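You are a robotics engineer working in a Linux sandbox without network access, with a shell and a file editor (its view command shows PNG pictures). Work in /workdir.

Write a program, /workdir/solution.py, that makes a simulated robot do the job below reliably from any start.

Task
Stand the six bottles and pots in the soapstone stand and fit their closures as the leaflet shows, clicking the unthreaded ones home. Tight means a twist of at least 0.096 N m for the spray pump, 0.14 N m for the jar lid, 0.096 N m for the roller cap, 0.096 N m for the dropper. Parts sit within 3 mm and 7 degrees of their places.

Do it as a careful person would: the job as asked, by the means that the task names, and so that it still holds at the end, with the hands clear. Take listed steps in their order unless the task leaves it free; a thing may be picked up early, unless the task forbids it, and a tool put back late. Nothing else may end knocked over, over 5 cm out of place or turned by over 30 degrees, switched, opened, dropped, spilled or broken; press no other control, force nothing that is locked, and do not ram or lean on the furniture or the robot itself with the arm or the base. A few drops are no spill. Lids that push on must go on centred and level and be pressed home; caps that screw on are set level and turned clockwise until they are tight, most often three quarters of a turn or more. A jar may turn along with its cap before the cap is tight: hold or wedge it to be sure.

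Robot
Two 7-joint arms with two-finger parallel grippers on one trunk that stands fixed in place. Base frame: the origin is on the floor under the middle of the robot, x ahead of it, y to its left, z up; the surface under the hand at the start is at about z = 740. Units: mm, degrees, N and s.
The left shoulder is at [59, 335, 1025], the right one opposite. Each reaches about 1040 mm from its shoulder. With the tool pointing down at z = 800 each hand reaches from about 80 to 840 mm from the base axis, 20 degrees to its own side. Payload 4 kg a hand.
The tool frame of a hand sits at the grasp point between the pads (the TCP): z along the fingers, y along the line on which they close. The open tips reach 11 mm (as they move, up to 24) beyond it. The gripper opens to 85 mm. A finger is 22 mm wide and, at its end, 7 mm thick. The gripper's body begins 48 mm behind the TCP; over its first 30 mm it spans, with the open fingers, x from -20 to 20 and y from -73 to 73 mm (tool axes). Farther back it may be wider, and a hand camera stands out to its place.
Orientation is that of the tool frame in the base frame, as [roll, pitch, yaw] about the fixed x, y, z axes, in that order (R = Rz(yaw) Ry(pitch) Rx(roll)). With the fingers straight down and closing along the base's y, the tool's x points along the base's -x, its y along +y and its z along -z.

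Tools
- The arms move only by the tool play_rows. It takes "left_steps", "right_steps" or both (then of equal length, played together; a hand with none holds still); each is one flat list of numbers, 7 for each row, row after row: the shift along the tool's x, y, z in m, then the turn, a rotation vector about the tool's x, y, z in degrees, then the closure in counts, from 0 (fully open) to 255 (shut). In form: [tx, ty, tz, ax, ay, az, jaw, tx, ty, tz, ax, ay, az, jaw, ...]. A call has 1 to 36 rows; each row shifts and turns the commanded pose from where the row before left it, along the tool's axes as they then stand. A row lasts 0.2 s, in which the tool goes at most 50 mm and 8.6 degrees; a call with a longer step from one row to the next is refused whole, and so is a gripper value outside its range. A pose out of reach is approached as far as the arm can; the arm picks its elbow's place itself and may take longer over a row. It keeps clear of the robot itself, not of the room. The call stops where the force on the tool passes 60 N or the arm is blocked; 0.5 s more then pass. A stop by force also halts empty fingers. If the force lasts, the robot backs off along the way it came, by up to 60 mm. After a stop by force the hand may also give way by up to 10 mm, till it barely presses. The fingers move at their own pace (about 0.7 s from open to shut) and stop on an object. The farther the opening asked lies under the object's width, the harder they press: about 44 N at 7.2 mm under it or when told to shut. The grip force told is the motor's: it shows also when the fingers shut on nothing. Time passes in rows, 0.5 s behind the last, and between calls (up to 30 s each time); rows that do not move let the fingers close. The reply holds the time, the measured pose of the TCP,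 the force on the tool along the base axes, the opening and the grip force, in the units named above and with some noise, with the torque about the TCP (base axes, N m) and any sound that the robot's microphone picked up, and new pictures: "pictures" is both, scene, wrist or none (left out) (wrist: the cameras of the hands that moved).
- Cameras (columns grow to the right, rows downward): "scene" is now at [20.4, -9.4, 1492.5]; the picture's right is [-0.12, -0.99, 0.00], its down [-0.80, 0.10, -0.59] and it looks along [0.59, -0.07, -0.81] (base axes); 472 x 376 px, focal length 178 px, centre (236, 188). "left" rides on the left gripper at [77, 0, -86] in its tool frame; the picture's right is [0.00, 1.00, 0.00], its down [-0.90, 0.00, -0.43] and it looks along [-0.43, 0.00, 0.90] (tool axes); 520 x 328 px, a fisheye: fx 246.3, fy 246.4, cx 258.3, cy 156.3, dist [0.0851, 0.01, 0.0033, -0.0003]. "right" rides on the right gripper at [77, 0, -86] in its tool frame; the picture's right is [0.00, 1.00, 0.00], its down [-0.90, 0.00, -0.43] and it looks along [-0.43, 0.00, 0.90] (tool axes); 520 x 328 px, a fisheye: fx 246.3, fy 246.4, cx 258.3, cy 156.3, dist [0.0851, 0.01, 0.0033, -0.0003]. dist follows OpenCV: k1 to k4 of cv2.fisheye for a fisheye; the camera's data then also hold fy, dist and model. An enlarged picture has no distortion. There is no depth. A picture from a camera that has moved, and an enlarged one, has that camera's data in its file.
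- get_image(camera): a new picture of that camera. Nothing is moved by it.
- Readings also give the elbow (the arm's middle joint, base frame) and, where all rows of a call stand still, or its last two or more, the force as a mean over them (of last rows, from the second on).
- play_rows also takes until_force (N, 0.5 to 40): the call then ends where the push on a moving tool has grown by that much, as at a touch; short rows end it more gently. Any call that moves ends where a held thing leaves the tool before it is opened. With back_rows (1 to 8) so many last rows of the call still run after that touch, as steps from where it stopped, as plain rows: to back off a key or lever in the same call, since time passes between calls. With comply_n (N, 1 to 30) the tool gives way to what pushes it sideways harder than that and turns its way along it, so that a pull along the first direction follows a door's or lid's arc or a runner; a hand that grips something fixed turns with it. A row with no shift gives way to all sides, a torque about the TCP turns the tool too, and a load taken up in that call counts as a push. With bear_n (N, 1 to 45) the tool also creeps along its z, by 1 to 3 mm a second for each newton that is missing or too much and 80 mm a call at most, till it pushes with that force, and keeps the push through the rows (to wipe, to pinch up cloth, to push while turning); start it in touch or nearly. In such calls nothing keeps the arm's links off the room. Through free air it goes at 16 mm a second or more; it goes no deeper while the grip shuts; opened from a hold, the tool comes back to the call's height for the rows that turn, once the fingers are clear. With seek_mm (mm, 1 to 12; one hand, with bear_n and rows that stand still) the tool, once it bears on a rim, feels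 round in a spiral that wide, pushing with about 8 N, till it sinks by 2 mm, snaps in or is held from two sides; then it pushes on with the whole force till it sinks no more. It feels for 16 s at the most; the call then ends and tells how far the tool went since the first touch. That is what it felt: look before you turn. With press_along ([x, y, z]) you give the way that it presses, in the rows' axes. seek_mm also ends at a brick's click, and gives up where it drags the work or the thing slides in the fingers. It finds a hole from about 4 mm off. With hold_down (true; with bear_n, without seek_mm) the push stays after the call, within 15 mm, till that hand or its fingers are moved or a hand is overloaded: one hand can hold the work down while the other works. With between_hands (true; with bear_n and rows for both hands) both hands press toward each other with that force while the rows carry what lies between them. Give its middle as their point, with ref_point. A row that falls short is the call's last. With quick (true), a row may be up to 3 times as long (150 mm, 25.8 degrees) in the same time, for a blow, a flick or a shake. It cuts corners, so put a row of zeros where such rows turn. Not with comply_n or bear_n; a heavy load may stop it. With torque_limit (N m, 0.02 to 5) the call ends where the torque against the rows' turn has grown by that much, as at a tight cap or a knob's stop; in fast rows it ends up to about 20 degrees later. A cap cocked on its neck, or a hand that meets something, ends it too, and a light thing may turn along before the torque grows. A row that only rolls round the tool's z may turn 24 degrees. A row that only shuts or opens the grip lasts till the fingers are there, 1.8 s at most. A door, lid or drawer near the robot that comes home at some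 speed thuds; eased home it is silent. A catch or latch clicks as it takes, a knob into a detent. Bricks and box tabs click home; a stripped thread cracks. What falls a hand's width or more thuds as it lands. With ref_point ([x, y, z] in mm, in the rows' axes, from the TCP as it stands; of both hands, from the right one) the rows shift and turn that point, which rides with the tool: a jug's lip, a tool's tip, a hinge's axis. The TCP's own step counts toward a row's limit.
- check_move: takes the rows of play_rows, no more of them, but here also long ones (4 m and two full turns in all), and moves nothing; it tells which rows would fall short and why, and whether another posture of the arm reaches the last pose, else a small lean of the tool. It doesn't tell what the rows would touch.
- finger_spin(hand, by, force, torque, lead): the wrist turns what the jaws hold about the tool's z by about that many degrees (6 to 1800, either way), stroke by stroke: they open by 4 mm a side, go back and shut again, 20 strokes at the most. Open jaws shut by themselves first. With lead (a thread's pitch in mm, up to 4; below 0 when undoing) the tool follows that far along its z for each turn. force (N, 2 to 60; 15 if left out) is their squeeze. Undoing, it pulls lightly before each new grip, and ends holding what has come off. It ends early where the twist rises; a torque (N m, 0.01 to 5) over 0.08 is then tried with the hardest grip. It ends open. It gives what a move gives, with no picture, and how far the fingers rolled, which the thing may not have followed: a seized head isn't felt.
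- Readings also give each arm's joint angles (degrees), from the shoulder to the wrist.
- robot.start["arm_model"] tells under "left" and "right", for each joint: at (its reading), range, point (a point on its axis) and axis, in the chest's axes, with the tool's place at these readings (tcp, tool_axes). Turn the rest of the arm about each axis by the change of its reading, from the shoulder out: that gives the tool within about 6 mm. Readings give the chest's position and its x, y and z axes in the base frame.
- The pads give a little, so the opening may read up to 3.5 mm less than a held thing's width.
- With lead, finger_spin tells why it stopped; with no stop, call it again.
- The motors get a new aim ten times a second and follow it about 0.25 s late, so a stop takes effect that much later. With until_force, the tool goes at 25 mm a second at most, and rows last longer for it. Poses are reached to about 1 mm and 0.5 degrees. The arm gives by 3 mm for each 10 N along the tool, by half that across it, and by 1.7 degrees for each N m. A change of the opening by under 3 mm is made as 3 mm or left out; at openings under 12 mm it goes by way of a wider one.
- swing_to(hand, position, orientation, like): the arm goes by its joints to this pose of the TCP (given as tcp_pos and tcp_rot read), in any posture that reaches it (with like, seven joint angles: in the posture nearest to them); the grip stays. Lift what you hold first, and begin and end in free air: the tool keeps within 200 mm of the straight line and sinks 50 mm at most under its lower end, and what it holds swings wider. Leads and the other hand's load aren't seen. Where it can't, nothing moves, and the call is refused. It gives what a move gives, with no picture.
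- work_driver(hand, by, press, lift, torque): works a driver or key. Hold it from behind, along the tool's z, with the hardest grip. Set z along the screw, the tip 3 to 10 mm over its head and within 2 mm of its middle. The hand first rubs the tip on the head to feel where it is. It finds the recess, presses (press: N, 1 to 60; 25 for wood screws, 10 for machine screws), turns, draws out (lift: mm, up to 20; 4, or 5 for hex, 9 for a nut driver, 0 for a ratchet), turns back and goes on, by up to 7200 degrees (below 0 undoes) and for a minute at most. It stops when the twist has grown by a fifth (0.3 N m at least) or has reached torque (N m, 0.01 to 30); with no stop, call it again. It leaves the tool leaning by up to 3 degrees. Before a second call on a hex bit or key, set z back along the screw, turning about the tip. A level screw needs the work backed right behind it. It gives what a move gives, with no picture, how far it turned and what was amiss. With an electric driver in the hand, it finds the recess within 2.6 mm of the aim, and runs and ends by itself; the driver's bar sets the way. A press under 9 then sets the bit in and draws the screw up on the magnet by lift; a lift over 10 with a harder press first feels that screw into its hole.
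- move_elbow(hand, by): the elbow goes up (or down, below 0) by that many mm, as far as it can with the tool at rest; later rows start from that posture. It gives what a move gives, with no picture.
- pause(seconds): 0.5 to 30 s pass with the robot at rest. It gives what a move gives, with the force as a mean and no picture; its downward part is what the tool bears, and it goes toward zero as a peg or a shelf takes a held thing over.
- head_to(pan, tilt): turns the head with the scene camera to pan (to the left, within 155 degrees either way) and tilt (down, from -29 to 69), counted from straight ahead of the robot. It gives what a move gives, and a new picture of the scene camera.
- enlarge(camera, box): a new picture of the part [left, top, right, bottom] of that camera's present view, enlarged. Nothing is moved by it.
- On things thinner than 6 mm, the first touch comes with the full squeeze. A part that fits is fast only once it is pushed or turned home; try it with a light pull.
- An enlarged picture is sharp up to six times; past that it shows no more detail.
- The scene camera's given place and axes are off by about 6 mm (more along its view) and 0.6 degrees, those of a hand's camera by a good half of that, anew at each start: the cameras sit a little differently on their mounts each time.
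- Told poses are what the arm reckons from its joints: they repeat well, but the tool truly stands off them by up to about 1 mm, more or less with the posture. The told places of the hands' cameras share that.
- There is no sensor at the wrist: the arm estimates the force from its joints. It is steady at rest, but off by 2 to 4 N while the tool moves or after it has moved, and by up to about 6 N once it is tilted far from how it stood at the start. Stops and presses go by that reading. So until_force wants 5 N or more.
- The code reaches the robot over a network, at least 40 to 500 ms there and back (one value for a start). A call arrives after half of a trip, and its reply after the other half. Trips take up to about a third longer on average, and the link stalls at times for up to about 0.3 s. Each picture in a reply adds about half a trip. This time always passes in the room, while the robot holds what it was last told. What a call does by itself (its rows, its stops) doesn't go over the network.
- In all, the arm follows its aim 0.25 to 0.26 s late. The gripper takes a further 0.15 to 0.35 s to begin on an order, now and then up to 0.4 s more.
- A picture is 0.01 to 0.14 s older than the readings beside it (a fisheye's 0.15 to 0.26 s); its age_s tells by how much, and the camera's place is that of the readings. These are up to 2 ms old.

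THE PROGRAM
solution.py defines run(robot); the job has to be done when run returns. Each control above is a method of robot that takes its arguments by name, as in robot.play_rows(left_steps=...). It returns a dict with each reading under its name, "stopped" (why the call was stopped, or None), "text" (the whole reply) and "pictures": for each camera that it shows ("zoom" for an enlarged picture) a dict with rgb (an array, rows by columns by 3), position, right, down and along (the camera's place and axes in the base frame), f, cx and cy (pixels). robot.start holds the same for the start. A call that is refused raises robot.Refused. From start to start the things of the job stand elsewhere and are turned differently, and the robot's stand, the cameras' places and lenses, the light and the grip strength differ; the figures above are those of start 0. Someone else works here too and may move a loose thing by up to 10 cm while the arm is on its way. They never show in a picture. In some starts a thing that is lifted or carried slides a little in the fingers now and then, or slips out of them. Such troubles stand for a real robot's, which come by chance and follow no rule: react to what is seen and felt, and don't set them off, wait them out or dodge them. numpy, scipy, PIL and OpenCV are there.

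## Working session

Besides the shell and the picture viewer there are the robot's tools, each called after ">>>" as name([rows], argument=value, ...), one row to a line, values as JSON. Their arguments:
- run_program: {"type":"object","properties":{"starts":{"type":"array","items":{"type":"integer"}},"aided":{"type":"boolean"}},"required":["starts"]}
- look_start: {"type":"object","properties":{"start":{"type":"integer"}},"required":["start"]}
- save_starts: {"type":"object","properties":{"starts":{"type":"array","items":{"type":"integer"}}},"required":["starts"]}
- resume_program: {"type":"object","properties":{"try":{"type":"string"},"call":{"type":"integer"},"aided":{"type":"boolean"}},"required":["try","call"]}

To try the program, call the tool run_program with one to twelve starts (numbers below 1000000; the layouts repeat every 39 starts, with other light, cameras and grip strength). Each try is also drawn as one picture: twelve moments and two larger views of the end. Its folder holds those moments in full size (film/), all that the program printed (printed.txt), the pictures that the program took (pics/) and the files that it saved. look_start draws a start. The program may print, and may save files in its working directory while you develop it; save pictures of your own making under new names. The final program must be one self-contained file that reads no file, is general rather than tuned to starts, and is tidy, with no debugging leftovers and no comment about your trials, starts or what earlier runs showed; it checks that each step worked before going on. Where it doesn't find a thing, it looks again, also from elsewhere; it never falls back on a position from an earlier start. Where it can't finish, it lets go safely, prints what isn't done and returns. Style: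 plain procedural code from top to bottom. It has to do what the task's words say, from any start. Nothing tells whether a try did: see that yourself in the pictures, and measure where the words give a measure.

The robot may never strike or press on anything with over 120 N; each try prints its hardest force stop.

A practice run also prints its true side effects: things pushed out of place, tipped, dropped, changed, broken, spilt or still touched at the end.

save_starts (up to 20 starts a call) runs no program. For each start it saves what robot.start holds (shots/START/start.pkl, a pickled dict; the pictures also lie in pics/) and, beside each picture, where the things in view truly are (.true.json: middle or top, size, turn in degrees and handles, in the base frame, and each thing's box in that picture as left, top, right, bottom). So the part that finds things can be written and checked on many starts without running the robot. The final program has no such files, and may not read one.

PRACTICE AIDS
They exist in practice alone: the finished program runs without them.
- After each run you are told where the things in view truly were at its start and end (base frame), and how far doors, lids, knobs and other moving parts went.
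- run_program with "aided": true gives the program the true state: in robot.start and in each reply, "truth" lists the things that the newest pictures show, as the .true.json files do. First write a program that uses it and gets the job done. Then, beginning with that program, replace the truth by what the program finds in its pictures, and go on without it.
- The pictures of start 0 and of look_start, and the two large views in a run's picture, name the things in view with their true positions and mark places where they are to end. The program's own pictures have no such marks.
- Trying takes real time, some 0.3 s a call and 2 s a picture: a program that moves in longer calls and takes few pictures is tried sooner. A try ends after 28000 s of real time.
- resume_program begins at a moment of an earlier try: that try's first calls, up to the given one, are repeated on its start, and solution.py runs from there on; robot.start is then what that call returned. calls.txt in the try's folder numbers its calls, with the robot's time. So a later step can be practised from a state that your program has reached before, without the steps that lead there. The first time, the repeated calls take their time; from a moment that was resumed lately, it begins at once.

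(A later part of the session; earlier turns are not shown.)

```bash
cd /workdir && cat src/e_room.py src/f_edges.py
```

```text
def table_picture(views, height, step):
    """The plane at a height as the views show it, and the place (x, y) of each of its cells."""
    places = np.stack(np.meshgrid(np.arange(100, 1250, step), np.arange(-1100, 1100, step), indexing="ij"), axis=-1)
    picture = np.zeros(places.shape[:2] + (3,), np.uint8)
    for view in views:
        pixels = project(view, np.dstack([places, np.full(places.shape[:2], height)]))
        picture[inside(view, pixels)] = sample(view["rgb"], pixels[inside(view, pixels)])
    return picture, places


def blobs(mask, least):
    count, labels, stats, _ = cv2.connectedComponentsWithStats(mask.astype(np.uint8))
    order = sorted(range(1, count), key=lambda k: -stats[k, cv2.CC_STAT_AREA])
    return [labels == k for k in order if stats[k, cv2.CC_STAT_AREA] >= least]


def block(low, high):
    middle, half = np.add(low, high) / 2, np.subtract(high, low) / 2
    return prism(frame(np.eye(3), middle), half[0], half[1], -half[2], half[2])


def find_room(views):
    """Find the table's top between the walls, the leaflet and the boards."""
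    step, top = 4, ROOM["top"]
    picture, places = table_picture(views, top, step)
    shade = tint(cv2.GaussianBlur(picture, (0, 0), 0.8))
    x, y = places[..., 0], places[..., 1]
    wood_tint = np.median(shade[(np.abs(x - 350) < 70) & (np.abs(y) < 250)], axis=0)
    wood = np.linalg.norm((shade - wood_tint) / [0.17, 0.32], axis=2) < 1
    wood = blobs(ndimage.binary_opening(wood, np.ones((2, 2))), 0)[0]
    front, back = x[wood.sum(axis=1) > 25, 0][[0, -1]]
    right, left = y[0, wood.sum(axis=0) > 25][[0, -1]]
    ROOM.update(low=np.array([front, right]), high=np.array([back, left]))
    fixtures = ROOM["fixtures"]
    fixtures["table"] = block([front, right - 500, top - 100], [back + 500, left + 500, top])
    fixtures["back wall"] = block([back - 10, -2000, 0], [back + 500, 2000, 2500])
    fixtures["left wall"] = block([-500, left - 10, 0], [2000, left + 500, 2500])
    depth = np.where(wood, x, 0).max(axis=0)
    cut = (depth < back - 110) & (y[0] > right + 40) & (y[0] < left - 40)
    if cut.sum() > 25:
        foot = np.percentile(depth[cut], 55)
        span = y[0, blobs((cut & (depth < foot + 40))[None], 0)[0][0]]
        lean = frame(turn([0, LEAFLET["lean"], 0]) , [foot - 3, span.mean(), top])
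        fixtures["leaflet"] = prism(lean @ frame(np.eye(3), [60, 0, 0]), 60, np.ptp(span) / 2 + 8, -30, LEAFLET["high"])
    bare = (~wood & (shade[..., 0] < wood_tint[0] - 0.1) & (x < back - 60)).astype(np.float32)
    size = 2 * np.array(BOARD["half"]) // step
    within, around = (ndimage.uniform_filter(bare, size + extra) for extra in (-2, 6))
    fit = (2.2 * within - 1.2 * around) * ((places > ROOM["low"] + 130) & (places < ROOM["high"] - 130)).all(axis=2)
    for number in range(2):
        middle = places[np.unravel_index(fit.argmax(), fit.shape)]
        fit[(np.abs(places - middle) < 2 * np.array(BOARD["half"]) + 60).all(axis=2)] = 0
        ROOM["boards"][number] = frame(np.eye(3), [*middle, top + BOARD["high"]])
        fixtures[number] = prism(ROOM["boards"][number], *BOARD["half"], -BOARD["high"], 0)


def spot_stand(views):
    """The stand's rough pose, by the pattern of its dark pockets."""
    step, height = 3, ROOM["top"] + STAND["high"]
    picture, places = table_picture(views, height, step)
    grey = picture[..., 1:].mean(axis=2).astype(np.float32)
    grid = np.stack(np.meshgrid(*[np.arange(-48, 49) * step] * 2, indexing="ij"), axis=-1)
    on_table = ((places > ROOM["low"] + 60) & (places < ROOM["high"] - 60)).all(axis=2)[48:-48, 48:-48]
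    best = (-1, None)
    for yaw in range(0, 360, 6):
        local = grid @ turn([0, 0, yaw])[:2, :2]
        pattern = np.ones(grid.shape[:2], np.float32)
        for name, place in POCKETS.items():
            pattern[np.abs(local - place).max(axis=2) < PARTS[name]["radius"]] = 0
        mask = (np.abs(local) < STAND["half"]).all(axis=2).astype(np.float32)
        scores = np.nan_to_num(cv2.matchTemplate(grey, pattern, cv2.TM_CCOEFF_NORMED, mask=mask), posinf=0) * on_table
        row, column = np.unravel_index(scores.argmax(), scores.shape)
        if scores.max() > best[0]:
            best = (scores.max(), frame(turn([0, 0, yaw]), [*places[row + 48, column + 48], height]))
    return best


def square_edges(middle, half_x, half_y, count, sign):
    spread = np.linspace(-0.85, 0.85, count)[:, None]
    sides = np.array([[1, 0, 0], [0, 1, 0], [-1, 0, 0], [0, -1, 0]])
    points = [(side + spread * np.cross(UP, side)) * [half_x, half_y, 0] + [*middle, 0] for side in sides]
    return np.concatenate(points), np.repeat(sides * sign, count, axis=0)


def flat_outline(name):
    """The top edges of the stand with its empty pockets, or of a board."""
    if name == "board":
        squares = [square_edges((0, 0), *np.subtract(BOARD["half"], BOARD["rim"]), 30, 1)]
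    else:
        squares = [square_edges((0, 0), *STAND["half"], 20, 1)]
        squares += [square_edges(place, *[PARTS[part]["radius"] + 0.5] * 2, 8, -1)
                    for part, place in POCKETS.items() if part not in DONE]
    points, outward = (np.concatenate(column) for column in zip(*squares))
    return {"points": points, "outward": outward, "tangents": np.cross(UP, outward),
            "weights": np.full(len(points), 3.0), "outer": np.ones(len(points), bool)}


def outline(name, eye):
    """The edges of a thing that show from a place in its own frame."""
    if name not in PARTS:
        return flat_outline(name)
    shape = PARTS[name]
    points, normals, folds = shape["points"], shape["normals"], shape["folds"]
    sight = unit(eye - points)
    below, above = (normals[:-1] * sight).sum(axis=2), (normals[1:] * sight).sum(axis=2)
    rim = ((below > 0) != (above > 0)) & (folds > 0)
    flat = np.maximum(np.abs(normals[:-1, :, 2]), np.abs(normals[1:, :, 2])) > 0.99
    crease = (below > 0) & (above > 0) & (np.abs(folds) > np.where(flat, 30, 60))
    around = np.broadcast_to(np.cross(UP, shape["outward"]), points.shape)
    keep = rim | crease
    groups = [(points[keep], (normals[:-1] + normals[1:])[keep], around[keep],
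               (shape["lengths"] * np.where(rim, 1, 0.4))[keep], rim[keep])]
    band, column = np.nonzero((above[:-1] > 0) != (np.roll(above[:-1], -1, axis=1) > 0))
    beside = (column + 1) % points.shape[1]
    share = (above[band, column] / (above[band, column] - above[band, beside]))[:, None]
    low, high, out = (rows[at, column] + share * (rows[at, beside] - rows[at, column])
                      for rows, at in ((points, band), (points, band + 1), (normals, band + 1)))
    length = np.linalg.norm(high - low, axis=1)
    counts = np.ceil(length / 2).astype(int)
    line = np.repeat(np.arange(len(band)), counts)
    along = (np.arange(len(line)) - (np.cumsum(counts) - counts)[line] + 0.5) / counts[line]
    groups.append((low[line] + along[:, None] * (high - low)[line], out[line], unit(high - low)[line],
                   length[line] / counts[line], np.ones(len(line), bool)))
    level, radius = shape.get("mouth", (0, 0))
    if radius and (eye[2] - level) * (1 if level else -1) > 0.25 * np.linalg.norm(eye):
        circle = np.exp(1j * np.linspace(0, 2 * np.pi, 32, endpoint=False))
        out = np.c_[circle.real, circle.imag, np.zeros(32)]
        groups.append((out * radius + UP * level, -out, np.cross(UP, out), np.full(32, radius / 8), np.zeros(32, bool)))
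    points, outward, tangents, weights, outer = (np.concatenate(column) for column in zip(*groups))
    sight = eye - points
    across = np.cross(tangents, unit(sight))
    weights = weights * np.linalg.norm(across, axis=1)
    across = unit(across) * np.sign((across * outward).sum(axis=1) + 1e-9)[:, None]
    backed = outer & blocked(points + 0.6 * across, -sight, shape["core"])
    keep = ~blocked(points, sight, shape["core"])
    return {"points": points[keep], "outward": across[keep], "tangents": tangents[keep],
            "weights": (weights * np.where(backed, 0.4, 1))[keep], "outer": (outer & ~backed)[keep]}


def screens(view, name):
    """What may hide a thing in a view: the fingers and the other things."""
    rows = [row for thing, pose in POSES.items() if thing not in (name, "stand") for row in part_prisms(thing, pose)]
    if view["hand"]:
        rows += [prism(view["tool"] @ box[0], box[1] + 1, box[2] + 1, box[3] - 1, box[4] + 1)
                 for box in gripper_boxes(view["opening"])[:12]]
        if view.get("held") and view["held"][0] != name:
            rows += part_prisms(view["held"][0], view["tool"] @ view["held"][1])
    return np.array(rows).reshape(-1, 16)


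def edge_search(view, pixels, normals, reach, polarity):
    """How far along each normal the most likely edge lies, and how strong it is."""
    steps = np.arange(-np.ceil(reach) - 1.5, np.ceil(reach) + 1.6, 0.5)
    sideways = np.array([-2, 0, 2])[:, None, None, None] * (normals[:, None, ::-1] * [1, -1])
    profile = sample(colours(view), pixels[:, None] + steps[:, None] * normals[:, None] + sideways).mean(axis=0)
    slope = profile[:, :-4] - profile[:, 4:]
    strength = np.linalg.norm(slope, axis=2) if polarity is None else np.maximum(slope @ polarity, 0)
    before, middle, after = strength[:, :-2], strength[:, 1:-1], strength[:, 2:]
    places = steps[3:-3]
    merit = ((middle >= before) & (middle > after)) * middle / (middle + 25) * np.exp(-(places / reach) ** 2)
    at = np.arange(len(pixels)), merit.argmax(axis=1)
    bend = np.minimum(before[at] - 2 * middle[at] + after[at], -1e-6)
    return places[at[1]] + np.clip(0.25 * (before[at] - after[at]) / bend, -0.5, 0.5), middle[at] * (merit[at] > 0)


def match_edges(name, pose, view, reach):
    """Pair the visible edges of a thing with edges in a view, searching reach mm to either side."""
    eye = view["pose"][:3, 3]
    edges = outline(name, placed(inverse(pose), eye))
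    points = placed(pose, edges["points"])
    pixels = project(view, points)
    scale = view["f"] / max(np.linalg.norm(points.mean(axis=0) - eye), 1)
    keep = inside(view, pixels, 3)
    keep[keep] = ~blocked(points[keep], eye - points[keep], screens(view, name))
    seen = edges["weights"][keep].sum() / edges["weights"].sum()
    edges = {key: column[keep] for key, column in edges.items()}
    points, pixels = points[keep], pixels[keep]
    normals = unit(project(view, points + edges["tangents"] @ pose[:3, :3].T) - pixels)[:, ::-1] * [1, -1]
    outward = project(view, points + edges["outward"] @ pose[:3, :3].T) - pixels
    normals *= np.sign((normals * outward).sum(axis=1) + 1e-9)[:, None]
    polarity = {"stand": np.array([1, 0, -0.7]), "board": np.array([0, 0, -1.5])}.get(name)
    offsets, strength = edge_search(view, pixels, normals, max(reach * scale, 2), polarity)
    return dict(edges, world=points, pixels=pixels, normals=normals, offsets=offsets, strength=strength,
                scale=scale, seen=seen)


def fit(name, pose, views, reaches, loose, axes=np.eye(3)):
    """Refine a pose on the edges in some views; loose is how far (mm, degrees) it may be off along and about axes."""
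    prior = pose
    middle = PARTS[name]["middle"] if name in PARTS else np.zeros(3)
    stiffness = np.kron(np.eye(2), axes) / np.square(loose) @ np.kron(np.eye(2), axes).T
    for reach in reaches:
        centre = placed(pose, middle)
        rows, errors, weights, noise = [np.zeros((0, 6))], [[]], [[]], [[]]
        for view in views:
            match = match_edges(name, pose, view, reach)
            local = placed(inverse(view["pose"]), match["world"])
            lean = (match["normals"] * local[:, :2]).sum(axis=1) / local[:, 2]
            push = np.c_[match["normals"], -lean] @ view["pose"][:3, :3].T
            rows.append(np.c_[push, np.radians(np.cross(match["world"] - centre, push))])
            errors.append(match["offsets"] * local[:, 2] / view["f"])
            blur = np.hypot(0.2, 0.5 / match["scale"])
            weights.append(match["weights"] * np.clip((match["strength"] - 3) / 12, 0, 1) / blur ** 2 / 12)
            noise.append(np.full(len(local), blur))
        rows, errors, weights, noise = (np.concatenate(column) for column in (rows, errors, weights, noise))
        strayed = np.r_[centre - placed(prior, middle), pose[:3, :3] @ turn_between(prior, pose)]
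        step = np.zeros(6)
        for share in (0.6, 0.4, 0.25, 0.15):
            trust = weights / (1 + ((errors - rows @ step) / np.maximum(noise, share * reach)) ** 2) ** 2
            step = np.linalg.solve(rows.T * trust @ rows + stiffness, rows.T * trust @ errors - stiffness @ strayed)
        rotation = turn(step[3:]) @ pose[:3, :3]
        pose = frame(rotation, centre + step[:3] - rotation @ middle)
    return pose


def support(name, pose, views):
    """The share of a thing's visible edges that the views bear out, and how much of it they show."""
    found = total = seen = 0.0
    for view in views:
        match = match_edges(name, pose, view, 1.2)
        near = np.exp(-(match["offsets"] / np.hypot(0.9, 0.6 * match["scale"])) ** 2)
        found += (match["weights"] * near * np.clip((match["strength"] - 4) / 8, 0, 1)).sum()
        total += match["weights"].sum()
        seen += match["seen"]
    return found / max(total, 1), seen
```

```bash
cd /workdir && cat src/g_find.py src/g_look.py
```

```text
def hues(view):
    """For each pixel: its tint against the stand's, its brightness against the picture's, and its contrast."""
    if "hues" not in view:
        smooth = cv2.GaussianBlur(view["rgb"].astype(np.float32), (0, 0), 1.0)
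        bright = np.log(smooth.max(axis=2) + 6)
        scale = view["f"] / max(view["pose"][2, 3] - ROOM["top"], 100)
        contrast = cv2.GaussianBlur(np.hypot(*np.gradient(bright)) * scale, (0, 0), 1.5 * scale)
        view["hues"] = np.dstack([tint(smooth) - CAMERAS[view["hand"]]["white"],
                                  bright - np.percentile(bright[::8, ::8], 60), contrast]).astype(np.float32)
    return view["hues"]


def likeness(name, hue):
    """From 0 to 1: how well hues agree with a thing's colour."""
    start, run = np.array(COLOURS[name][:2]), np.subtract(COLOURS[name][2:4], COLOURS[name][:2])
    off = hue[..., :2] - start
    off = off - np.clip(off @ run / (run @ run), 0, 1)[..., None] * run
    alike = np.exp(-0.5 * (off * off).sum(axis=-1) / COLOURS[name][4] ** 2)
    dark = np.clip((-0.3 - hue[..., 2]) / 0.35, 0, 1)
    if name in DARK:
        return alike * dark
    if name in MIRRORING:
        return alike * np.clip((hue[..., 3] - 0.03) / 0.06, 0, 1) * (1 - 0.7 * dark)
    return alike * (1 - dark) if COLOURS[name][4] < 0.055 else alike


def templates(name):
    """A thing's outline, thinned to few points, for each direction from which it may be seen."""
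    shape = PARTS[name]
    if "templates" not in shape:
        table = []
        for pitch in np.arange(3.75, 180, 7.5):
            for spin in np.arange(5, 90, 10) if shape["square"] else [0]:
                edges = outline(name, shape["middle"] + 330 * turn(UP * spin) @ turn([0, pitch, 0]) @ UP)
                total = np.cumsum(edges["weights"])
                picks = np.searchsorted(total, (np.arange(44) + 0.5) / 44 * total[-1])
                table.append(np.c_[edges["points"], edges["outward"], edges["outer"]][picks])
        shape["templates"] = np.array(table).reshape(24, -1, 44, 7)
    return shape["templates"]


def attitudes(name):
    """The ways in which a thing may lie or stand, and which of them need nothing to lean on."""
    shape = PARTS[name]
    leaning = (68, 79, 100, 111, 122) if shape["height"] > 6 * shape["radius"] else range(15, 170, 15)
    tilts = shape["rests"] + [tilt for tilt in leaning if np.abs(np.subtract(shape["rests"], tilt)).min() > 8]
    rotations = []
    for tilt in (0,) if name in SLEEVES else tilts:
        count = max(1, round(np.sin(np.radians(tilt)) * np.clip(0.7 * shape["height"], 24, 60)))
        spins = (0,) if not shape["square"] else (0, 15, 30, 45, 60, 75) if count == 1 else (0, 22, 45, 68)
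        rotations += [(heading, tilt, spin) for heading in np.arange(count) * 360 / count for spin in spins]
    steady = [tilt in shape["rests"] and (spin == 0 or tilt % 180 == 0) for _, tilt, spin in rotations]
    return Rotation.from_euler("ZYZ", rotations, degrees=True).as_matrix(), np.array(steady)


def evidence(name, view, centre, radius):
    """Round a place, for sixteen outward directions: how much each spot looks like the thing's edge."""
    scale = view["f"] / np.linalg.norm(centre - view["pose"][:3, 3])
    cell, half = 1.3 * scale, int(radius / 1.3) + 2
    corner = project(view, centre) - cell * half
    pixels = corner + cell * np.stack(np.meshgrid(*[np.arange(2 * half)] * 2), axis=-1)
    picture = sample(cv2.GaussianBlur(colours(view), (0, 0), 0.35 * cell), pixels)
    slack = 2 if PARTS[name]["extent"] < 24 else 3
    alike = cv2.GaussianBlur(likeness(name, sample(hues(view), pixels)).astype(np.float32), (0, 0), 0.65 * slack)
    down, right = np.gradient(picture, axis=(0, 1))
    whole = (down ** 2 + right ** 2).sum(axis=2) + 1e-6
    slopes = np.gradient(alike)
    maps = np.zeros((2, 16, 2 * half, 2 * half), np.float32)
    for k, angle in enumerate(np.arange(8) * np.pi / 8):
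        part = ((np.cos(angle) * right + np.sin(angle) * down) ** 2).sum(axis=2)
        edge = ((part / whole) ** 3 * part / (part + 50)).astype(np.float32)
        edge = cv2.GaussianBlur(cv2.dilate(edge, np.ones((slack, slack)), anchor=(slack - 2, slack - 2)), (0, 0), 0.4 * slack)
        fall = -1.5 * slack * (np.cos(angle) * slopes[1] + np.sin(angle) * slopes[0])
        maps[0, k], maps[0, k + 8], maps[1, k], maps[1, k + 8] = edge, edge, edge + fall, edge - fall
    return np.where(inside(view, pixels) & ~covered(view, name, pixels), maps, np.float32(0.5)), corner, cell


def covered(view, name, pixels, grow=0.0):
    """Which pixels of a view show the fingers or things other than the named one."""
    mask = np.zeros(view["rgb"].shape[:2], np.uint8)
    rows = screens(view, name)
    for row in rows[inside(view, project(view, rows[:, 9:12]), -200)]:
        half, corner = row[12] + grow, row[15]
        ring = ring_points([(0, half, corner)])[0][0, ::3] * [1, (row[13] + grow) / half, 0]
        points = np.r_[ring + UP * (row[14] + grow), ring - UP * (row[14] + grow)] @ row[:9].reshape(3, 3).T + row[9:12]
        cv2.fillConvexPoly(mask, cv2.convexHull(np.clip(project(view, points), -3000, 3000).astype(np.int32)), 1)
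    return sample(mask, pixels) > 0


def floors(place, radius):
    """The heights of what a thing near a place may rest on."""
    levels = []
    for pose, half in [(pose, BOARD["half"]) for pose in ROOM["boards"].values()] + [(POSES["stand"], STAND["half"])]:
        beyond = (np.abs(placed(inverse(pose), [*place[:2], 0])[:2]) - half).max()
        if beyond <= -radius:
            return [pose[2, 3]]
        if beyond < radius:
            levels += [pose[2, 3], (pose[2, 3] + ROOM["top"]) / 2]
    return levels + [ROOM["top"]]


def guesses(name, place, views, count):
    """The poses near a place at which a thing's outline agrees best with some views."""
    shape, table = PARTS[name], templates(name)
    rotations, steady = attitudes(name)
    skin = shape["points"][:, ::4].reshape(-1, 3) - shape["middle"]
    centres = np.c_[np.tile(place[:2], (len(rotations), 1)), -(rotations[:, 2] @ skin.T).min(axis=1)]
    spread = np.arange(-6, 7) * np.clip(shape["extent"] / 11, 1.5, 3)
    levels = np.unique(floors(place, shape["extent"]))
    centres[:, 2] += levels[0]
    shifts = np.stack(np.meshgrid(spread, spread, levels - levels[0]), axis=-1).reshape(-1, 3)
    scores = np.zeros((len(rotations), len(shifts)), np.float32)
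    middle = centres.mean(axis=0)
    for view in views:
        maps, corner, cell = evidence(name, view, middle, 1.25 * shape["extent"] + 0.5 * np.ptp(centres[:, 2]) + 28)
        eye = np.einsum("nij,ni->nj", rotations, unit(view["pose"][:3, 3] - centres))
        heading = np.degrees(np.arctan2(eye[:, 1], eye[:, 0])) % 360
        rest = heading % 90 if shape["square"] else 0 * heading
        edges = table[np.minimum(np.degrees(np.arccos(eye[:, 2])) // 7.5, 23).astype(int), (rest // 10).astype(int) % 9]
        turned = (rotations @ turn((heading - rest)[:, None] * UP)).transpose(0, 2, 1)
        points = (edges[..., :3] - shape["middle"]) @ turned + centres[:, None]
        pixels = project(view, points)
        outward = project(view, points + edges[..., 3:6] @ turned) - pixels
        bins = np.round(np.arctan2(outward[..., 1], outward[..., 0]) * 8 / np.pi) % 16 + 16 * edges[..., 6]
        size = maps.shape[-1]
        cells = np.clip(np.round((pixels - corner) / cell), 0, size - 1)
        moves = np.round((project(view, middle + shifts) - project(view, middle)) / cell) @ [1, size]
        index = ((bins * size + cells[..., 1]) * size + cells[..., 0]).astype(np.int32)
        for column in index.T:
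            scores += maps.take(column[:, None] + moves.astype(np.int32), mode="clip")
    best, poses = scores.max(axis=1) / 44 / len(views) + 0.1 * steady, []
    while len(poses) < count and np.isfinite(best.max()):
        k = best.argmax()
        poses.append((best[k], frame(rotations[k], centres[k] + shifts[scores[k].argmax()] - rotations[k] @ shape["middle"])))
        alike = rotations[:, :, 2] @ rotations[k, :, 2] > np.cos(np.radians(min(32, 900 / shape["height"])))
        if shape["square"]:
            alike &= np.abs(rotations[k, :, 0] @ rotations[:, :, :2]).max(axis=1) > 0.9
        best[alike] = -np.inf
    return poses


def rested(name, pose):
    """The nearest pose in which a thing lies flat on the table, a board or the stand; None if far from any."""
    shape = PARTS[name]
    heading = np.degrees(np.arctan2(pose[1, 2], pose[0, 2]))
    tilt = min(shape["rests"], key=lambda rest: abs(rest - angle_between(pose[:3, 2], UP)), default=90)
    rotation = turn(unit(np.cross(UP, pose[:3, 2] + [1e-9, 0, 0])) * (tilt - angle_between(pose[:3, 2], UP))) @ pose[:3, :3]
    if shape["square"] and tilt % 180:
        choices = [turn(UP * heading) @ turn([0, tilt, 0]) @ turn(UP * spin) for spin in range(0, 360, 90)]
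        rotation = max(choices, key=lambda choice: choice[:, 0] @ pose[:3, 0])
    centre = placed(pose, shape["middle"])
    flat = frame(rotation, centre - rotation @ shape["middle"])
    drop = placed(flat, shape["skin"])[:, 2].min() - floors(centre, 0)[0]
    return shifted(flat, -UP * drop) if abs(drop) < 6 and np.linalg.norm(turn_between(pose, flat)) < 28 else None


def merit(name, pose, views):
    """How much speaks for a pose: edges found and colours that agree, less those that are missing."""
    total = length = 0.0
    for view in views:
        match = match_edges(name, pose, view, 1.2)
        near = np.exp(-(match["offsets"] / np.hypot(1.0, 0.7 * match["scale"])) ** 2)
        found = near * np.clip((match["strength"] - 3) / 8, 0, 1)
        within, without = (likeness(name, sample(hues(view), match["pixels"] + match["normals"] * match["scale"] * step))
                           for step in (-1.5, 2.0))
        total += match["weights"] @ (found - 0.4 + 0.4 * match["outer"] * (within - without - 0.3))
        length += match["weights"] @ match["outer"]
    return total / (length + 40)


def refined(name, pose, views, reaches=(4, 3, 2, 1.5, 1.2)):
    """The merit and pose that a rough pose leads to; lying flat is favoured over leaning."""
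    pose = fit(name, pose, views, reaches, (8, 8, 4) + ((0.2,) * 3 if name in SLEEVES else (12,) * 3))
    score, flat = merit(name, pose, views), rested(name, pose)
    if flat is not None:
        flat = fit(name, flat, views, (2.5, 1.5, 1.2), (8, 8, 0.5, 0.3, 0.3, 12))
        score, pose = max((score, pose), (merit(name, flat, views) + 0.06, flat), key=lambda pair: pair[0])
    return score, pose


def views_of(place, views, count):
    """Some of the views that show a place, from directions as unlike as can be."""
    place = np.array([*place[:2], ROOM["top"] + 25])
    views = [view for view in views if inside(view, project(view, place), 4)]
    rays = [unit(view["pose"][:3, 3] - place) for view in views]
    worth = [ray[2] ** 2 * (1 if inside(view, project(view, ball(place, 35))).all() else 0.4)
             for ray, view in zip(rays, views)]
    chosen = []
    while len(chosen) < min(count, len(views)):
        chosen.append(max(range(len(views)), key=lambda k: worth[k] * min(
            [40] + [angle_between(rays[k], rays[other]) for other in chosen])))
    return [views[k] for k in dict.fromkeys(chosen)]


def search_at(name, place, views, least=0.0, count=6):
    """The merit and the best pose of a thing near a place."""
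    views = views_of(place, views, 5)
    best = (-1.0, None)
    for score, pose in guesses(name, place, views[:4], count) if views else ():
        if score > least:
            best = max(best, refined(name, pose, views), key=lambda pair: pair[0])
            least = max(least, 0.8 * score)
    return best


def search_sleeve(name, views):
    """The merit and the best pose of a thing standing in its sleeve."""
    sleeve = SLEEVED[name]
    views = views_of(POSES[sleeve][:3, 3], views, 5)
    shoulder = next(ring[0] for ring in PARTS[name]["rings"] if ring[1] > SLEEVES[sleeve][2] + 1)
    pose = fit(name, shifted(POSES[sleeve], UP * (SLEEVES[sleeve][0] - shoulder)), views, (3, 2, 1.2), (2, 2, 3, 2, 2, 2))
    return merit(name, pose, views), pose


def colour_spots(names, views):
    """For each thing, the places on the table where the views agree on its colour."""
    step = 3
    grid = np.stack(np.meshgrid(*[np.arange(low, high, step) for low, high in zip(ROOM["low"], ROOM["high"])],
                                indexing="ij"), axis=-1)
    points = np.c_[grid.reshape(-1, 2), np.full(grid[..., 0].size, ROOM["top"] + 19)]
    cells, shades = [], []
    for view in views:
        pixels = project(view, points)
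        shown = np.nonzero(inside(view, pixels))[0]
        cells.append(shown[~covered(view, None, pixels[shown], 2.5)])
        shades.append(sample(hues(view), pixels[cells[-1]]))
    cells, shades = np.concatenate(cells), np.concatenate(shades)
    counts = np.bincount(cells, minlength=len(points)) + 0.5
    free = prism_distance(points, np.array([ROOM["fixtures"].get("leaflet", ROOM["fixtures"]["back wall"])]))[0] > 6
    on_stand = (np.abs(placed(inverse(POSES["stand"]), points)[:, :2]) < np.add(STAND["half"], 4)).all(axis=1)
    on_board = sum((np.abs(placed(inverse(pose), points)[:, :2]) < np.subtract(BOARD["half"], 16)).all(axis=1)
                   for pose in ROOM["boards"].values())
    spots = {}
    for name in names:
        votes = np.bincount(cells, likeness(name, shades), len(points)) / counts * free
        votes *= on_board if name in SLEEVES else np.where(on_stand & (abs(COLOURS[name][0]) < 0.1), 0.2, 1)
        shape = PARTS[name]
        sizes = {shape["radius"], max(shape["radius"], 0.5 * shape["height"] * shape["square"])}
        found = []
        for size in sizes:
            near, wide = (ndimage.gaussian_filter(votes.reshape(grid.shape[:2]), 0.55 * size / step * k) for k in (1, 3))
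            peak = near - 0.7 * wide
            tops = (peak == ndimage.maximum_filter(peak, 5)) & (peak > max(0.02, 0.2 * peak.max()))
            found += zip(peak[tops] / max(peak.max(), 1e-6), grid[tops])
        spots[name] = []
        for _, place in sorted(found, key=lambda pair: -pair[0]):
            if all(np.linalg.norm(place - earlier) > 7 for earlier in spots[name]):
                spots[name].append(place)
    return spots


def overlap(name, pose):
    """How deep a thing at a pose would be inside the others."""
    rows = [row for thing, at in POSES.items() if thing not in (name, "stand") for row in part_prisms(thing, at)]
    shape = PARTS[name]
    points = placed(pose, np.r_[shape["skin"][::3], np.linspace(0, shape["height"], 12)[:, None] * UP])
    return -prism_distance(points, np.array(rows)).min() if rows else -1.0


def search(names, views):
    """Look for things in views and note those found, the plainest first; returns the places left in doubt."""
    for enough, tries in ((0.42, 3), (0.3, 6), (0.18, 10)):
        found = []
        for name, places in colour_spots([name for name in names if name not in POSES], views).items():
            least = 0.45
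            if SLEEVED.get(name) in POSES:
                found.append((*search_sleeve(name, views), name, True))
            for place in places[:tries]:
                found.append((*search_at(name, place, views, least), name, False))
                least = max(least, found[-1][0] + 0.15)
        found.sort(key=lambda entry: -entry[0] * PARTS[entry[2]]["radius"] ** 0.3)
        for score, pose, name, sleeved in found:
            if score > enough and name not in POSES and (sleeved or overlap(name, pose) < 3.5):
                POSES[name] = pose
    return [(name, pose) for score, pose, name, _ in found if name not in POSES and score > 0 and overlap(name, pose) < 6]


def corners(pose, half):
    return placed(pose, [[x * half[0], y * half[1], 0] for x in (-1, 1) for y in (-1, 1)])


def stand_views(hand):
    """Views of the stand from sides and distances as unlike as the hand can reach."""
    centre = POSES["stand"][:3, 3]
    poses = np.array([viewpoint(hand, centre + turn(UP * yaw) @ [0, aside, 0], distance, yaw, lean)
                      for yaw in range(0, 360, 30) for lean in (-10, 20, 50)
                      for distance, aside in ((260, 0), (340, 80), (340, -80))])
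    prisms = obstacles(hand)
    joints, cost = best_postures(hand, poses, angles(hand), prisms)
    usable = np.nonzero((cost < 3) & (nearest(poses, carried(hand), prisms, 60).min(axis=1) > 50))[0]
    traits = np.c_[poses[:, :3, 0], 1.5 * poses[:, :3, 2], (poses[:, :3, 3] - centre) / 200]
    chosen = list(usable[np.argsort(cost[usable])[:1]])
    while 0 < len(chosen) < min(7, len(usable)):
        novelty = np.linalg.norm(traits[usable, None] - traits[chosen], axis=2).min(axis=1)
        chosen.append(usable[np.argmax(novelty / (3 + cost[usable]))])
    views = []
    for k in sorted(chosen, key=lambda k: joints[k, 6] + joints[k, 4]):
        try:
            travel(hand, poses[k], joints[k])
        except Setback:
            continue
        settle()
        views.append(photograph(hand, corners(POSES["stand"], np.add(STAND["half"], 12))))
    return views


def calibrate(hand, views):
    """Measure how the hand's camera sits on its mount, and how it shows the stand's colour."""
    sightings, shades = [], []
    for view in views:
        if match_edges("stand", POSES["stand"], view, 2)["seen"] < 0.7:
            continue
        tries = [POSES["stand"] @ frame(turn(UP * spin), [0, 0, 0]) for spin in ((0,) if sightings else (0, 180))]
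        tries = [fit("stand", pose, [view], (14, 10, 6, 3), (15, 15, 4, 0.5, 0.5, 8)) for pose in tries]
        pose = max(tries, key=lambda guess: support("stand", guess, [view])[0])
        pose = fit("stand", pose, [view], (3, 2, 1.5, 1), (10, 10, 10, 2, 2, 2))
        if support("stand", pose, [view])[0] > 0.6:
            POSES["stand"] = level(pose)
            sightings.append((view["told"], inverse(view["pose"]) @ pose))
            pixels = project(view, placed(pose, [[x, y, 0] for x in (-42, -38, 38, 42) for y in range(-50, 60, 5)]))
            shades.append(sample(view["rgb"], pixels[inside(view, pixels)]))
    if len(sightings) < 4:
        raise Setback(f"the {hand} camera does not see the stand well")

    def misfit(values):
        fix, stand = frame(turn(values[3:6]), values[:3]), POSES["stand"] @ frame(turn(UP * values[9]), values[6:9])
        errors = [values[:6] / [2.5, 2.5, 5, 0.35, 0.35, 0.35]]
        for told, seen in sightings:
            pose = told @ fix @ seen
            errors += [(pose[:3, 3] - stand[:3, 3]) / 0.4, turn_between(stand, pose) / [0.15, 0.15, 0.07]]
        return np.concatenate(errors)

    values = optimize.least_squares(misfit, np.zeros(10), loss="soft_l1", f_scale=1.5).x
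    CAMERAS[hand].update(fix=frame(turn(values[3:6]), values[:3]), white=np.median(tint(np.concatenate(shades)), axis=0))
    POSES["stand"] = POSES["stand"] @ frame(turn(UP * values[9]), values[6:9])
    for view in views:
        view["pose"] = view["told"] @ CAMERAS[hand]["fix"]


def level(pose):
    return frame(turn(UP * np.degrees(np.arctan2(pose[1, 0], pose[0, 0]))), pose[:3, 3])


def survey(hand):
    """Overlapping views from above of the hand's half of the table."""
    middle = np.mean([pose[:3, 3] for pose in ROOM["boards"].values()], axis=0)
    side = 1 if hand == "left" else -1
    views = []
    for column, y in enumerate(middle[1] + side * np.array([40, 235, 430])):
        for x in (middle[0] + np.array([-290, -150, -10, 110]))[::-1 if column % 2 else 1]:
            target = np.array([x, min(y, ROOM["high"][1] - 150), ROOM["top"]])
            try:
                travel(hand, viewpoint(hand, target, 350, 0, np.interp(x, [330, 450], [8, 25])))
            except Setback:
                continue
            settle()
            views += [snap(hand, [left, 20, left + 170, 190]) for left in (93, 253)]
    return views


def look_round():
    """The head camera's views of the table."""
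    whole = make_view(call("get_image", camera="scene")["pictures"]["scene"])
    views = [whole]
    for y in (300, -100, -500):
        pixels = project(whole, ball(np.array([600, y, ROOM["top"]]), 330)[[0, 1, 3, 4]])
        box = np.clip([pixels.min(axis=0), pixels.max(axis=0)], 0, whole["rgb"].shape[1::-1])
        views.append(make_view(call("enlarge", camera="scene", box=box.astype(int).ravel().tolist())["pictures"]["zoom"]))
    return views


def begin(robot):
    LINK["robot"] = robot
    NOW.update(robot.start)
    learn_arms(robot.start)
    learn_cameras(robot.start)
    for shape in PARTS.values():
        prepare_shape(shape)
    ROOM.update(top=TABLE, boards={}, fixtures={"trunk": block([-200, -200, 0], [90, 200, 1600]),
                                                "table": block([150, -2000, 0], [2000, 2000, TABLE + 150])})
    JAWS.update(left=85, right=85)
    for hand in HANDS[::-1]:
        rest(hand)
    views = look_round()
    find_room(views)
    POSES["stand"] = spot_stand(views)[1]
```

```bash
cd /workdir && cat src/h_track.py src/i_plan.py src/j_hands.py
```

```text
def close_views(hand, centre, radius, count, skip=(), distance=215):
    """Enlarged views of a place from several sides."""
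    engage(hand)
    mount = CAMERAS[hand]["mount"][:3, 3]
    rays = [turn(UP * side) @ turn([0, slant, 0]) @ UP for side in range(0, 360, 30) for slant in (18, 32, 44)]
    hidden = np.array([blocked(ball(centre, radius / 2)[:5], np.tile(distance * ray, (5, 1)), obstacles(skip=skip)).mean()
                       for ray in rays])
    grips = [hand_down(yaw, lean) for yaw in range(0, 360, 30) for lean in (0, 20, 40)]
    poses = np.array([frame(grip, centre + distance * ray - grip @ mount) for ray in rays for grip in grips])
    rays, hidden = np.repeat(rays, len(grips), axis=0), np.repeat(hidden, len(grips))
    pixels = lens_pixels(hand, (ball(centre, radius) - poses[:, None, :3, 3]) @ poses[:, :3, :3])
    usable = np.nonzero(((pixels > [45, 6]) & (pixels < [475, 196])).all(axis=(1, 2)))[0]
    prisms = obstacles(hand)
    usable = usable[nearest(poses[usable], carried(hand), prisms).min(axis=1) > 22]
    poses, rays, hidden = poses[usable], rays[usable], hidden[usable]
    joints, cost = best_postures(hand, poses, angles(hand), prisms)
    cost += 5 * hidden + np.abs(rays[:, 2] - 0.82) * 3
    views, apart = [], np.full(len(poses), 55.0)
    for _ in range(count + 3):
        price = cost + np.abs(joints - angles(hand)).max(axis=1) / 45 - apart / 9
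        if len(views) == count or not np.isfinite(price).any():
            break
        k = price.argmin()
        cost[k] = np.inf
        try:
            travel(hand, poses[k], joints[k])
        except Setback:
            cost[np.abs(joints - joints[k]).max(axis=1) < 25] += 3
            continue
        settle()
        views.append(photograph(hand, ball(centre, radius)))
        apart = np.minimum(apart, np.degrees(np.arccos(np.clip(rays @ rays[k], -1, 1))))
    if len(views) < 2:
        raise Setback(f"the {hand} hand can't look at {centre.round()}")
    return views


def nearer_hand(place):
    """The hand to use at a place: the one that is out already, if it reaches well."""
    def span(hand):
        return np.linalg.norm(place[:2] - ARMS[hand]["point"][1, :2])

    busy = [hand for hand in HANDS if np.linalg.norm(tool(hand)[:3, 3] - REST[hand]) > 20 and span(hand) < 700]
    return min(busy or HANDS, key=span)


def bounds(name, pose):
    """Middle and radius of a ball round a thing."""
    shape = PARTS[name]
    return placed(pose, UP * shape["height"] / 2), np.hypot(shape["height"] / 2, 1.1 * shape["radius"])


def turned_to_label(name, pose, views):
    """The pose of a bottle turned so that its label is on the side -y."""
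    half, top = PARTS[name]["radius"], PARTS[name]["rings"][2, 0]
    patch = np.array([[x * half, -half, z * top] for x in np.linspace(-0.4, 0.4, 7) for z in np.linspace(0.35, 0.6, 7)])
    sides = [pose @ frame(turn(UP * spin), [0, 0, 0]) for spin in range(0, 360, 90)]
    scores = []
    for side in sides:
        total, weight = 0.1 * 0.3, 0.1
        for view in views:
            points, eye = placed(side, patch), view["pose"][:3, 3]
            pixels = project(view, points)
            shown = inside(view, pixels) & ~blocked(points, eye - points, screens(view, name))
            facing = max(0, -side[:3, 1] @ unit(eye - points[24]) - 0.15)
            total += facing * (likeness("label", sample(hues(view), pixels)) * shown).mean()
            weight += facing * shown.mean()
        scores.append(total / weight)
    return sides[int(np.argmax(scores))]


def inspect(name, hand=None):
    """Look closely at a loose part where it was last seen and note its pose; False if it isn't there."""
    centre, radius = bounds(name, POSES[name])
    hand = hand or nearer_hand(centre)
    views = close_views(hand, centre, radius + 12, 4, [name])
    found = [refined(name, POSES[name], views), search_at(name, placed(POSES[name], PARTS[name]["middle"]), views, count=8)]
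    score, pose = max(found, key=lambda pair: pair[0])
    note("inspect", name, score, pose, [f[0] for f in found])
    if score < 0.2:
        return False
    POSES[name] = turned_to_label(name, pose, views) if name in LABELLED else pose
    return True


def look_over():
    """Calibrate both cameras and find all things on the table."""
    views = []
    for hand in HANDS:
        engage(hand)
        close, wide = stand_views(hand), survey(hand)
        calibrate(hand, close + wide)
        views += wide
    for key, pose in ROOM["boards"].items():
        ROOM["boards"][key] = fit("board", pose, views, (20, 12, 6, 3, 1.5), (30, 30, 2, 0.2, 0.2, 3))
        ROOM["fixtures"][key] = prism(ROOM["boards"][key], *BOARD["half"], -BOARD["high"], 0)
    return search(list(PARTS), views)


def grip_table(name):
    """Tool poses in a part's frame that grip it soundly, with the part's width there and a cost for each."""
    shape = PARTS[name]
    if "grips" not in shape:
        table = []
        for rank, (low, high) in enumerate(GRIPS[name]):
            axis = np.linspace(low, high, 40)[:, None] * UP
            size = 2 * np.interp(axis[:, 2] * 0.999 + 0.001 * high, *shape["rings"][:, :2].T).max()
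            tip, hand = tip_reach(size), np.array([prism(*box) for box in gripper_boxes(size + 1)])
            for tilt in (0, 180, *[side * tilt for tilt in (10, 20, 30, 40, 50, 60, 75, 90, 110, 130, 150) for side in (1, -1)]):
                rotation = turn([0, tilt, 0]) @ np.diag([1.0, -1, -1])
                ends = np.array([[11, 0, tip], [-11, 0, tip]]) @ rotation.T
                span = (low - 7 * (tilt % 180 > 0), high - 4) if abs(tilt) <= 90 else (low + 4, high + 7)
                levels = np.linspace(*span, int(np.clip((span[1] - span[0]) / 3, 2, 9)))
                for level, beyond in itertools.product(levels, (5.5, 8, 11, 15) if tilt % 180 else (11,)):
                    side = -1 if tilt >= 0 else 1
                    foot = ends[:, 2].min() if abs(tilt) <= 90 else ends[:, 2].max()
                    pose = frame(rotation, [side * (beyond - (side * ends[:, 0]).max()), 0, level - foot])
                    x, _, z = placed(inverse(pose), axis).T
                    margin = np.minimum(np.minimum(11 - np.abs(x), tip - z), z - tip + 36)
                    hold = np.clip(margin / 2.5, 0, 1).mean() * (high - low)
                    if hold < min(4, 0.4 * (high - low)):
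                        continue
                    gaps = prism_distance(placed(inverse(pose), shape["skin"]), hand).min(axis=1)
                    if gaps[:6].min() > 0 and gaps[6:].min() > 1.5:
                        lever = np.linalg.norm(axis[margin > 0].mean(axis=0) - shape["middle"])
                        table.append((pose, size, 4 * max(0, 1 - hold / 16) + max(0, 7 - margin.max()) / 3 + lever / 40 + 1.5 * rank))
        spins = [frame(turn(UP * spin), [0, 0, 0]) for spin in (range(0, 360, 90) if shape["square"] else [0])]
        shape["grips"] = [np.array(column) for column in zip(*[(spin @ pose, size, cost)
                                                               for pose, size, cost in table for spin in spins])]
    return shape["grips"]


def spun(pose, count):
    """A pose turned about its own axis in equal steps, beginning with its y axis level."""
    first = np.degrees(np.arctan2(pose[2, 1], pose[2, 0])) if count > 4 and abs(pose[2, 2]) < 0.99 else 0
    return np.array([pose @ frame(turn(UP * (first + 360 * k / count)), [0, 0, 0]) for k in range(count)])


def backed(pose, distance):
    return pose @ frame(np.eye(3), [0, 0, -distance])


def lean_of(poses):
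    return np.degrees(np.arccos(np.clip(-poses[..., 2, 2], -1, 1)))


def room_costs(poses, sizes, skip, most_lean, play_room):
    """What it costs for the hand to stand at each pose, open by play_room, and to come and go along its fingers."""
    cost = np.where((lean_of(poses) <= most_lean) & (np.abs(poses[:, 2, 1]) < 0.62), (lean_of(poses) / 40) ** 2, np.inf)
    grounds = ["table", "stand", *ROOM["boards"]]
    things = obstacles(skip=[*skip, *grounds])
    ground = obstacles(skip=[name for name in [*POSES, *ROOM["fixtures"]] if name not in grounds])
    for size in np.unique(sizes):
        for prisms, opening, back, least, ample in ((ground, size, 0, 1.2, 2.5), (ground, size + play_room, 0, 1.2, 2.5),
                                                    (things, size + play_room, 0, 1.5, 8), (things, size + play_room, 22, 2, 8),
                                                    (things, size + play_room, BACK, 4, 12)):
            todo = np.nonzero(np.isfinite(cost) & (sizes == size))[0]
            if len(todo):
                gap = nearest(backed(poses[todo], back), hand_points(opening), prisms, ample).min(axis=1)
                cost[todo] += np.where(gap < least, np.inf, (3 if prisms is things else 0.5) * (1 - gap / ample))
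    return cost


def reach_costs(hand, poses, cost, rise=0.0):
    """The costs with what the arm's posture adds to them, and the postures."""
    joints, cost, prisms = np.zeros((len(poses), 7)), cost.copy(), obstacles()
    todo = np.nonzero(np.isfinite(cost))[0]
    if len(todo):
        keys = np.c_[poses[todo, :3, :3].reshape(-1, 9) * 20, poses[todo, :3, 3] / 25].round()
        _, first, same = np.unique(keys, axis=0, return_index=True, return_inverse=True)
        samples = poses[todo[first]]
        found, price = best_postures(hand, samples, angles(hand), prisms)
        samples[:, 2, 3] += rise
        price = np.maximum(price, best_postures(hand, samples, angles(hand), prisms)[1]) if rise else price
        joints[todo], cost[todo] = found[same.ravel()], cost[todo] + price[same.ravel()]
    return cost, joints


def way_in(hand, pose, near, stops):
    """Joint angles at the last stop from which the arm can go straight through the stops to a pose, or None."""
    joints, cost = (row[0] for row in best_postures(hand, [pose], near, obstacles()))
    for start, end in zip([pose, *stops], stops):
        path = follow(hand, joints, start, end) if np.isfinite(cost) else None
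        if path is None:
            return None
        joints = path[-1]
    return joints


def plan_move(name, goals, most_lean, rise, hands=HANDS, extra=0.0):
    """The best way to take a part from where it is to one of some poses with one grip, or None."""
    grips, sizes, grip_cost = grip_table(name)
    starts = POSES[name][None] if PARTS[name]["square"] else spun(POSES[name], 24)
    ends = [poses[:, None] @ grips for poses in (starts, goals)]
    usable = (lean_of(ends[0]) <= 65).any(axis=0) & (lean_of(ends[1]) <= most_lean).any(axis=0)
    if not usable.any():
        return None
    grips, sizes, grip_cost = grips[usable], sizes[usable], grip_cost[usable]
    picks, puts = (poses[:, usable].reshape(-1, 4, 4) for poses in ends)
    for play_room in (13, 7):
        pick_room = room_costs(picks, np.tile(sizes, len(starts)), [name], 65, play_room)
        possible = np.tile(np.isfinite(pick_room).reshape(len(starts), -1).any(axis=0), len(goals))
        put_room = np.full(len(puts), np.inf)
        put_room[possible] = room_costs(puts[possible], np.tile(sizes, len(goals))[possible], [name], most_lean, 8)
        options = []
        for hand in hands:
            pick_cost, pick_joints = reach_costs(hand, picks, pick_room)
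            if not np.isfinite(pick_cost).any():
                continue
            put_cost, put_joints = reach_costs(hand, puts, put_room + (lean_of(puts) / 40) ** 2, rise)
            pick_cost, put_cost = pick_cost.reshape(len(starts), -1), put_cost.reshape(len(goals), -1) + np.reshape(extra, (-1, 1))
            total = grip_cost + pick_cost.min(axis=0) + put_cost.min(axis=0)
            for k in np.argsort(total)[:12]:
                start, goal = pick_cost[:, k].argmin(), put_cost[:, k].argmin()
                options.append((total[k], hand, k, start, goal, pick_joints[start * len(grips) + k], put_joints[goal * len(grips) + k]))
        for cost, hand, k, start, goal, pick_near, put_near in sorted(options, key=lambda option: option[0]):
            if not np.isfinite(cost):
                break
            pick, put = starts[start] @ grips[k], goals[goal] @ grips[k]
            posture = way_in(hand, pick, pick_near, [shifted(pick, 30 * UP), pick, backed(pick, BACK)])
            if posture is not None and way_in(hand, put, put_near, [backed(put, BACK), put, shifted(put, rise * UP)]) is not None:
                return {"cost": cost, "hand": hand, "grip": grips[k], "size": sizes[k], "play": play_room,
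                        "start": starts[start], "goal": goals[goal], "posture": posture, "put posture": put_near}
    return None


def free_places(name, count):
    """Flat places with much room round them, near where both hands work well."""
    grid = np.stack(np.meshgrid(*[np.arange(low + 90, high - 90, 15) for low, high in zip(ROOM["low"], ROOM["high"])]),
                    axis=-1).reshape(-1, 2)
    levels = [floors(place, PARTS[name]["extent"] + 12) for place in grid]
    points = np.array([[*place, level[0]] for place, level in zip(grid, levels) if len(level) == 1])
    gaps = prism_distance(points + 14 * UP, obstacles(skip=[name, "table", *ROOM["boards"]])).min(axis=0)
    worth = np.minimum(gaps - PARTS[name]["extent"], 70) - 0.2 * np.linalg.norm(points[:, :2] - [440, -20], axis=1)
    places = []
    for _ in range(count):
        places.append(points[worth.argmax()])
        worth[np.linalg.norm(points - places[-1], axis=1) < 120] = -np.inf
    return places


def resting_poses(name, place, tilt):
    """The poses in which a part rests at a place with its axis at a tilt."""
    turns = [(0, tilt, spin) for spin in range(0, 360, 15)] if tilt % 180 == 0 else \
        [(heading, tilt, spin) for heading in range(0, 360, 30) for spin in range(0, 360, 90)]
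    shape = PARTS[name]
    return np.array([frame(rotation, place - (rotation @ shape["middle"]) * [1, 1, 0] - UP * (shape["skin"] @ rotation[2]).min())
                     for rotation in Rotation.from_euler("ZYZ", turns, degrees=True).as_matrix()])


def plan_parking(name):
    """A move that leaves a part in the open and more upright than it is, if it can stand; None if there is none."""
    shape = PARTS[name]
    tilts = sorted(tilt for tilt in shape["rests"] if tilt < 120 and not 5 < tilt < 85 and (tilt > 5 or name not in SLEEVED))
    for tilt in tilts:
        for place in free_places(name, 3):
            goals = resting_poses(name, place, tilt)
            plan = plan_move(name, goals, 60, 25, extra=1.5 * goals[:, 0, 2])
            if plan:
                return plan
    return None


def squeeze(hand, size):
    set_jaws(hand, size - 3.5)
    if not size - 5 < width(hand) < size + 2:
        raise Setback(f"the jaws closed to {width(hand):.0f} mm on {size:.0f} mm")


def centred(held, level):
    """A part's pose in the tool frame once the jaws have closed on it at some height along its axis."""
    point = placed(held, UP * level)
    axis = unit(held[:3, 2] * [1, 0, 1])
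    across = unit(np.cross(axis, [0, 1, 0]))
    sides = [np.c_[across, np.cross(axis, across), axis] @ turn(UP * spin) for spin in range(0, 360, 90)]
    rotation = max(sides, key=lambda side: side[:, 0] @ held[:3, 0])
    return frame(rotation, point * [1, 0, 1] - rotation @ UP * level)


def pick(name, plan):
    """Take hold of a part, after a last look at it."""
    hand, grip, start = plan["hand"], plan["grip"], plan["start"]
    engage(hand)
    set_jaws(hand, plan["size"] + plan["play"])
    travel(hand, backed(start @ grip, BACK), plan["posture"])
    settle()
    centre, radius = bounds(name, start)
    view = photograph(hand, ball(centre, radius + 8))
    pose = fit(name, start, [view], (3, 2, 1.2), (1.5, 1.5, 0.4, 0.4, 0.4, 0.8))
    note("last look", name, merit(name, pose, [view]), pose[:3, 3] - start[:3, 3], turn_between(start, pose))
    if merit(name, pose, [view]) < 0.1:
        raise Setback(f"the {name} is not where it was")
    if feel(hand, pose @ grip, 9) and np.linalg.norm((tool(hand) - pose @ grip)[:3, 3]) > 3:
        glide(hand, backed(tool(hand), BACK))
        raise Setback(f"the fingers met something on the way to the {name}")
    note("arrive", (inverse(pose @ grip) @ tool(hand))[:3, 3], turn_between(pose @ grip, tool(hand)))
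    squeeze(hand, plan["size"])
    note("grip", name, plan["size"], width(hand), NOW[hand + "_finger_force"], NOW[hand + "_wrist_force"])
    held = centred(inverse(tool(hand)) @ pose, placed(grip, UP * (tip_reach(plan["size"]) - 6))[2])
    if not PARTS[name]["square"]:
        held = max(spun(held, 4), key=lambda option: option[:3, 0] @ grip[0, :3])
    HELD[hand] = (name, held)
    del POSES[name]


def check_hold(hand, also=np.zeros((0, 3))):
    """Look at the part in the hand and note how it sits there; returns the view."""
    name, held = HELD[hand]
    settle()
    if width(hand) < JAWS[hand] + 0.8 and NOW[hand + "_finger_force"] < 5:
        raise Setback(f"the {name} has slipped out")
    centre, radius = bounds(name, tool(hand) @ held)
    view = photograph(hand, np.r_[ball(centre, radius + 4), also])
    pose = fit(name, tool(hand) @ held, [view], (3, 2, 1.2), (1, 0.4, 1, 0.5, 1.5, 0.5), tool(hand)[:3, :3])
    new = inverse(tool(hand)) @ pose
    note("hold", name, merit(name, pose, [view]), placed(new, PARTS[name]["middle"]) - placed(held, PARTS[name]["middle"]),
         held[:3, :3] @ turn_between(held, new), width(hand))
    HELD[hand] = view["held"] = (name, new)
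    return view


def let_go(hand):
    """Open the jaws a little and draw the hand back."""
    name, held = HELD.pop(hand)
    POSES[name] = tool(hand) @ held
    set_jaws(hand, min(85, width(hand) + 10))
    glide(hand, backed(tool(hand), BACK), 15)


def carry(hand, plan, rise):
    """Lift the part in the hand and bring it to some height over its goal."""
    glide(hand, shifted(tool(hand), UP * 25), 10)
    check_hold(hand)
    over = shifted(plan["goal"] @ inverse(HELD[hand][1]), UP * rise)
    travel(hand, over, best_postures(hand, [over], plan["put posture"], obstacles(hand))[0][0])


def park(name, plan):
    hand = plan["hand"]
    pick(name, plan)
    carry(hand, plan, 25)
    check_hold(hand)
    goal = plan["goal"] @ inverse(HELD[hand][1])
    glide(hand, shifted(goal, UP * 8), 10)
    touched = feel(hand, shifted(goal, -UP * 3), 6, 1.5)
    note("park", name, touched, tool(hand)[:3, 3] - goal[:3, 3])
    let_go(hand)
```

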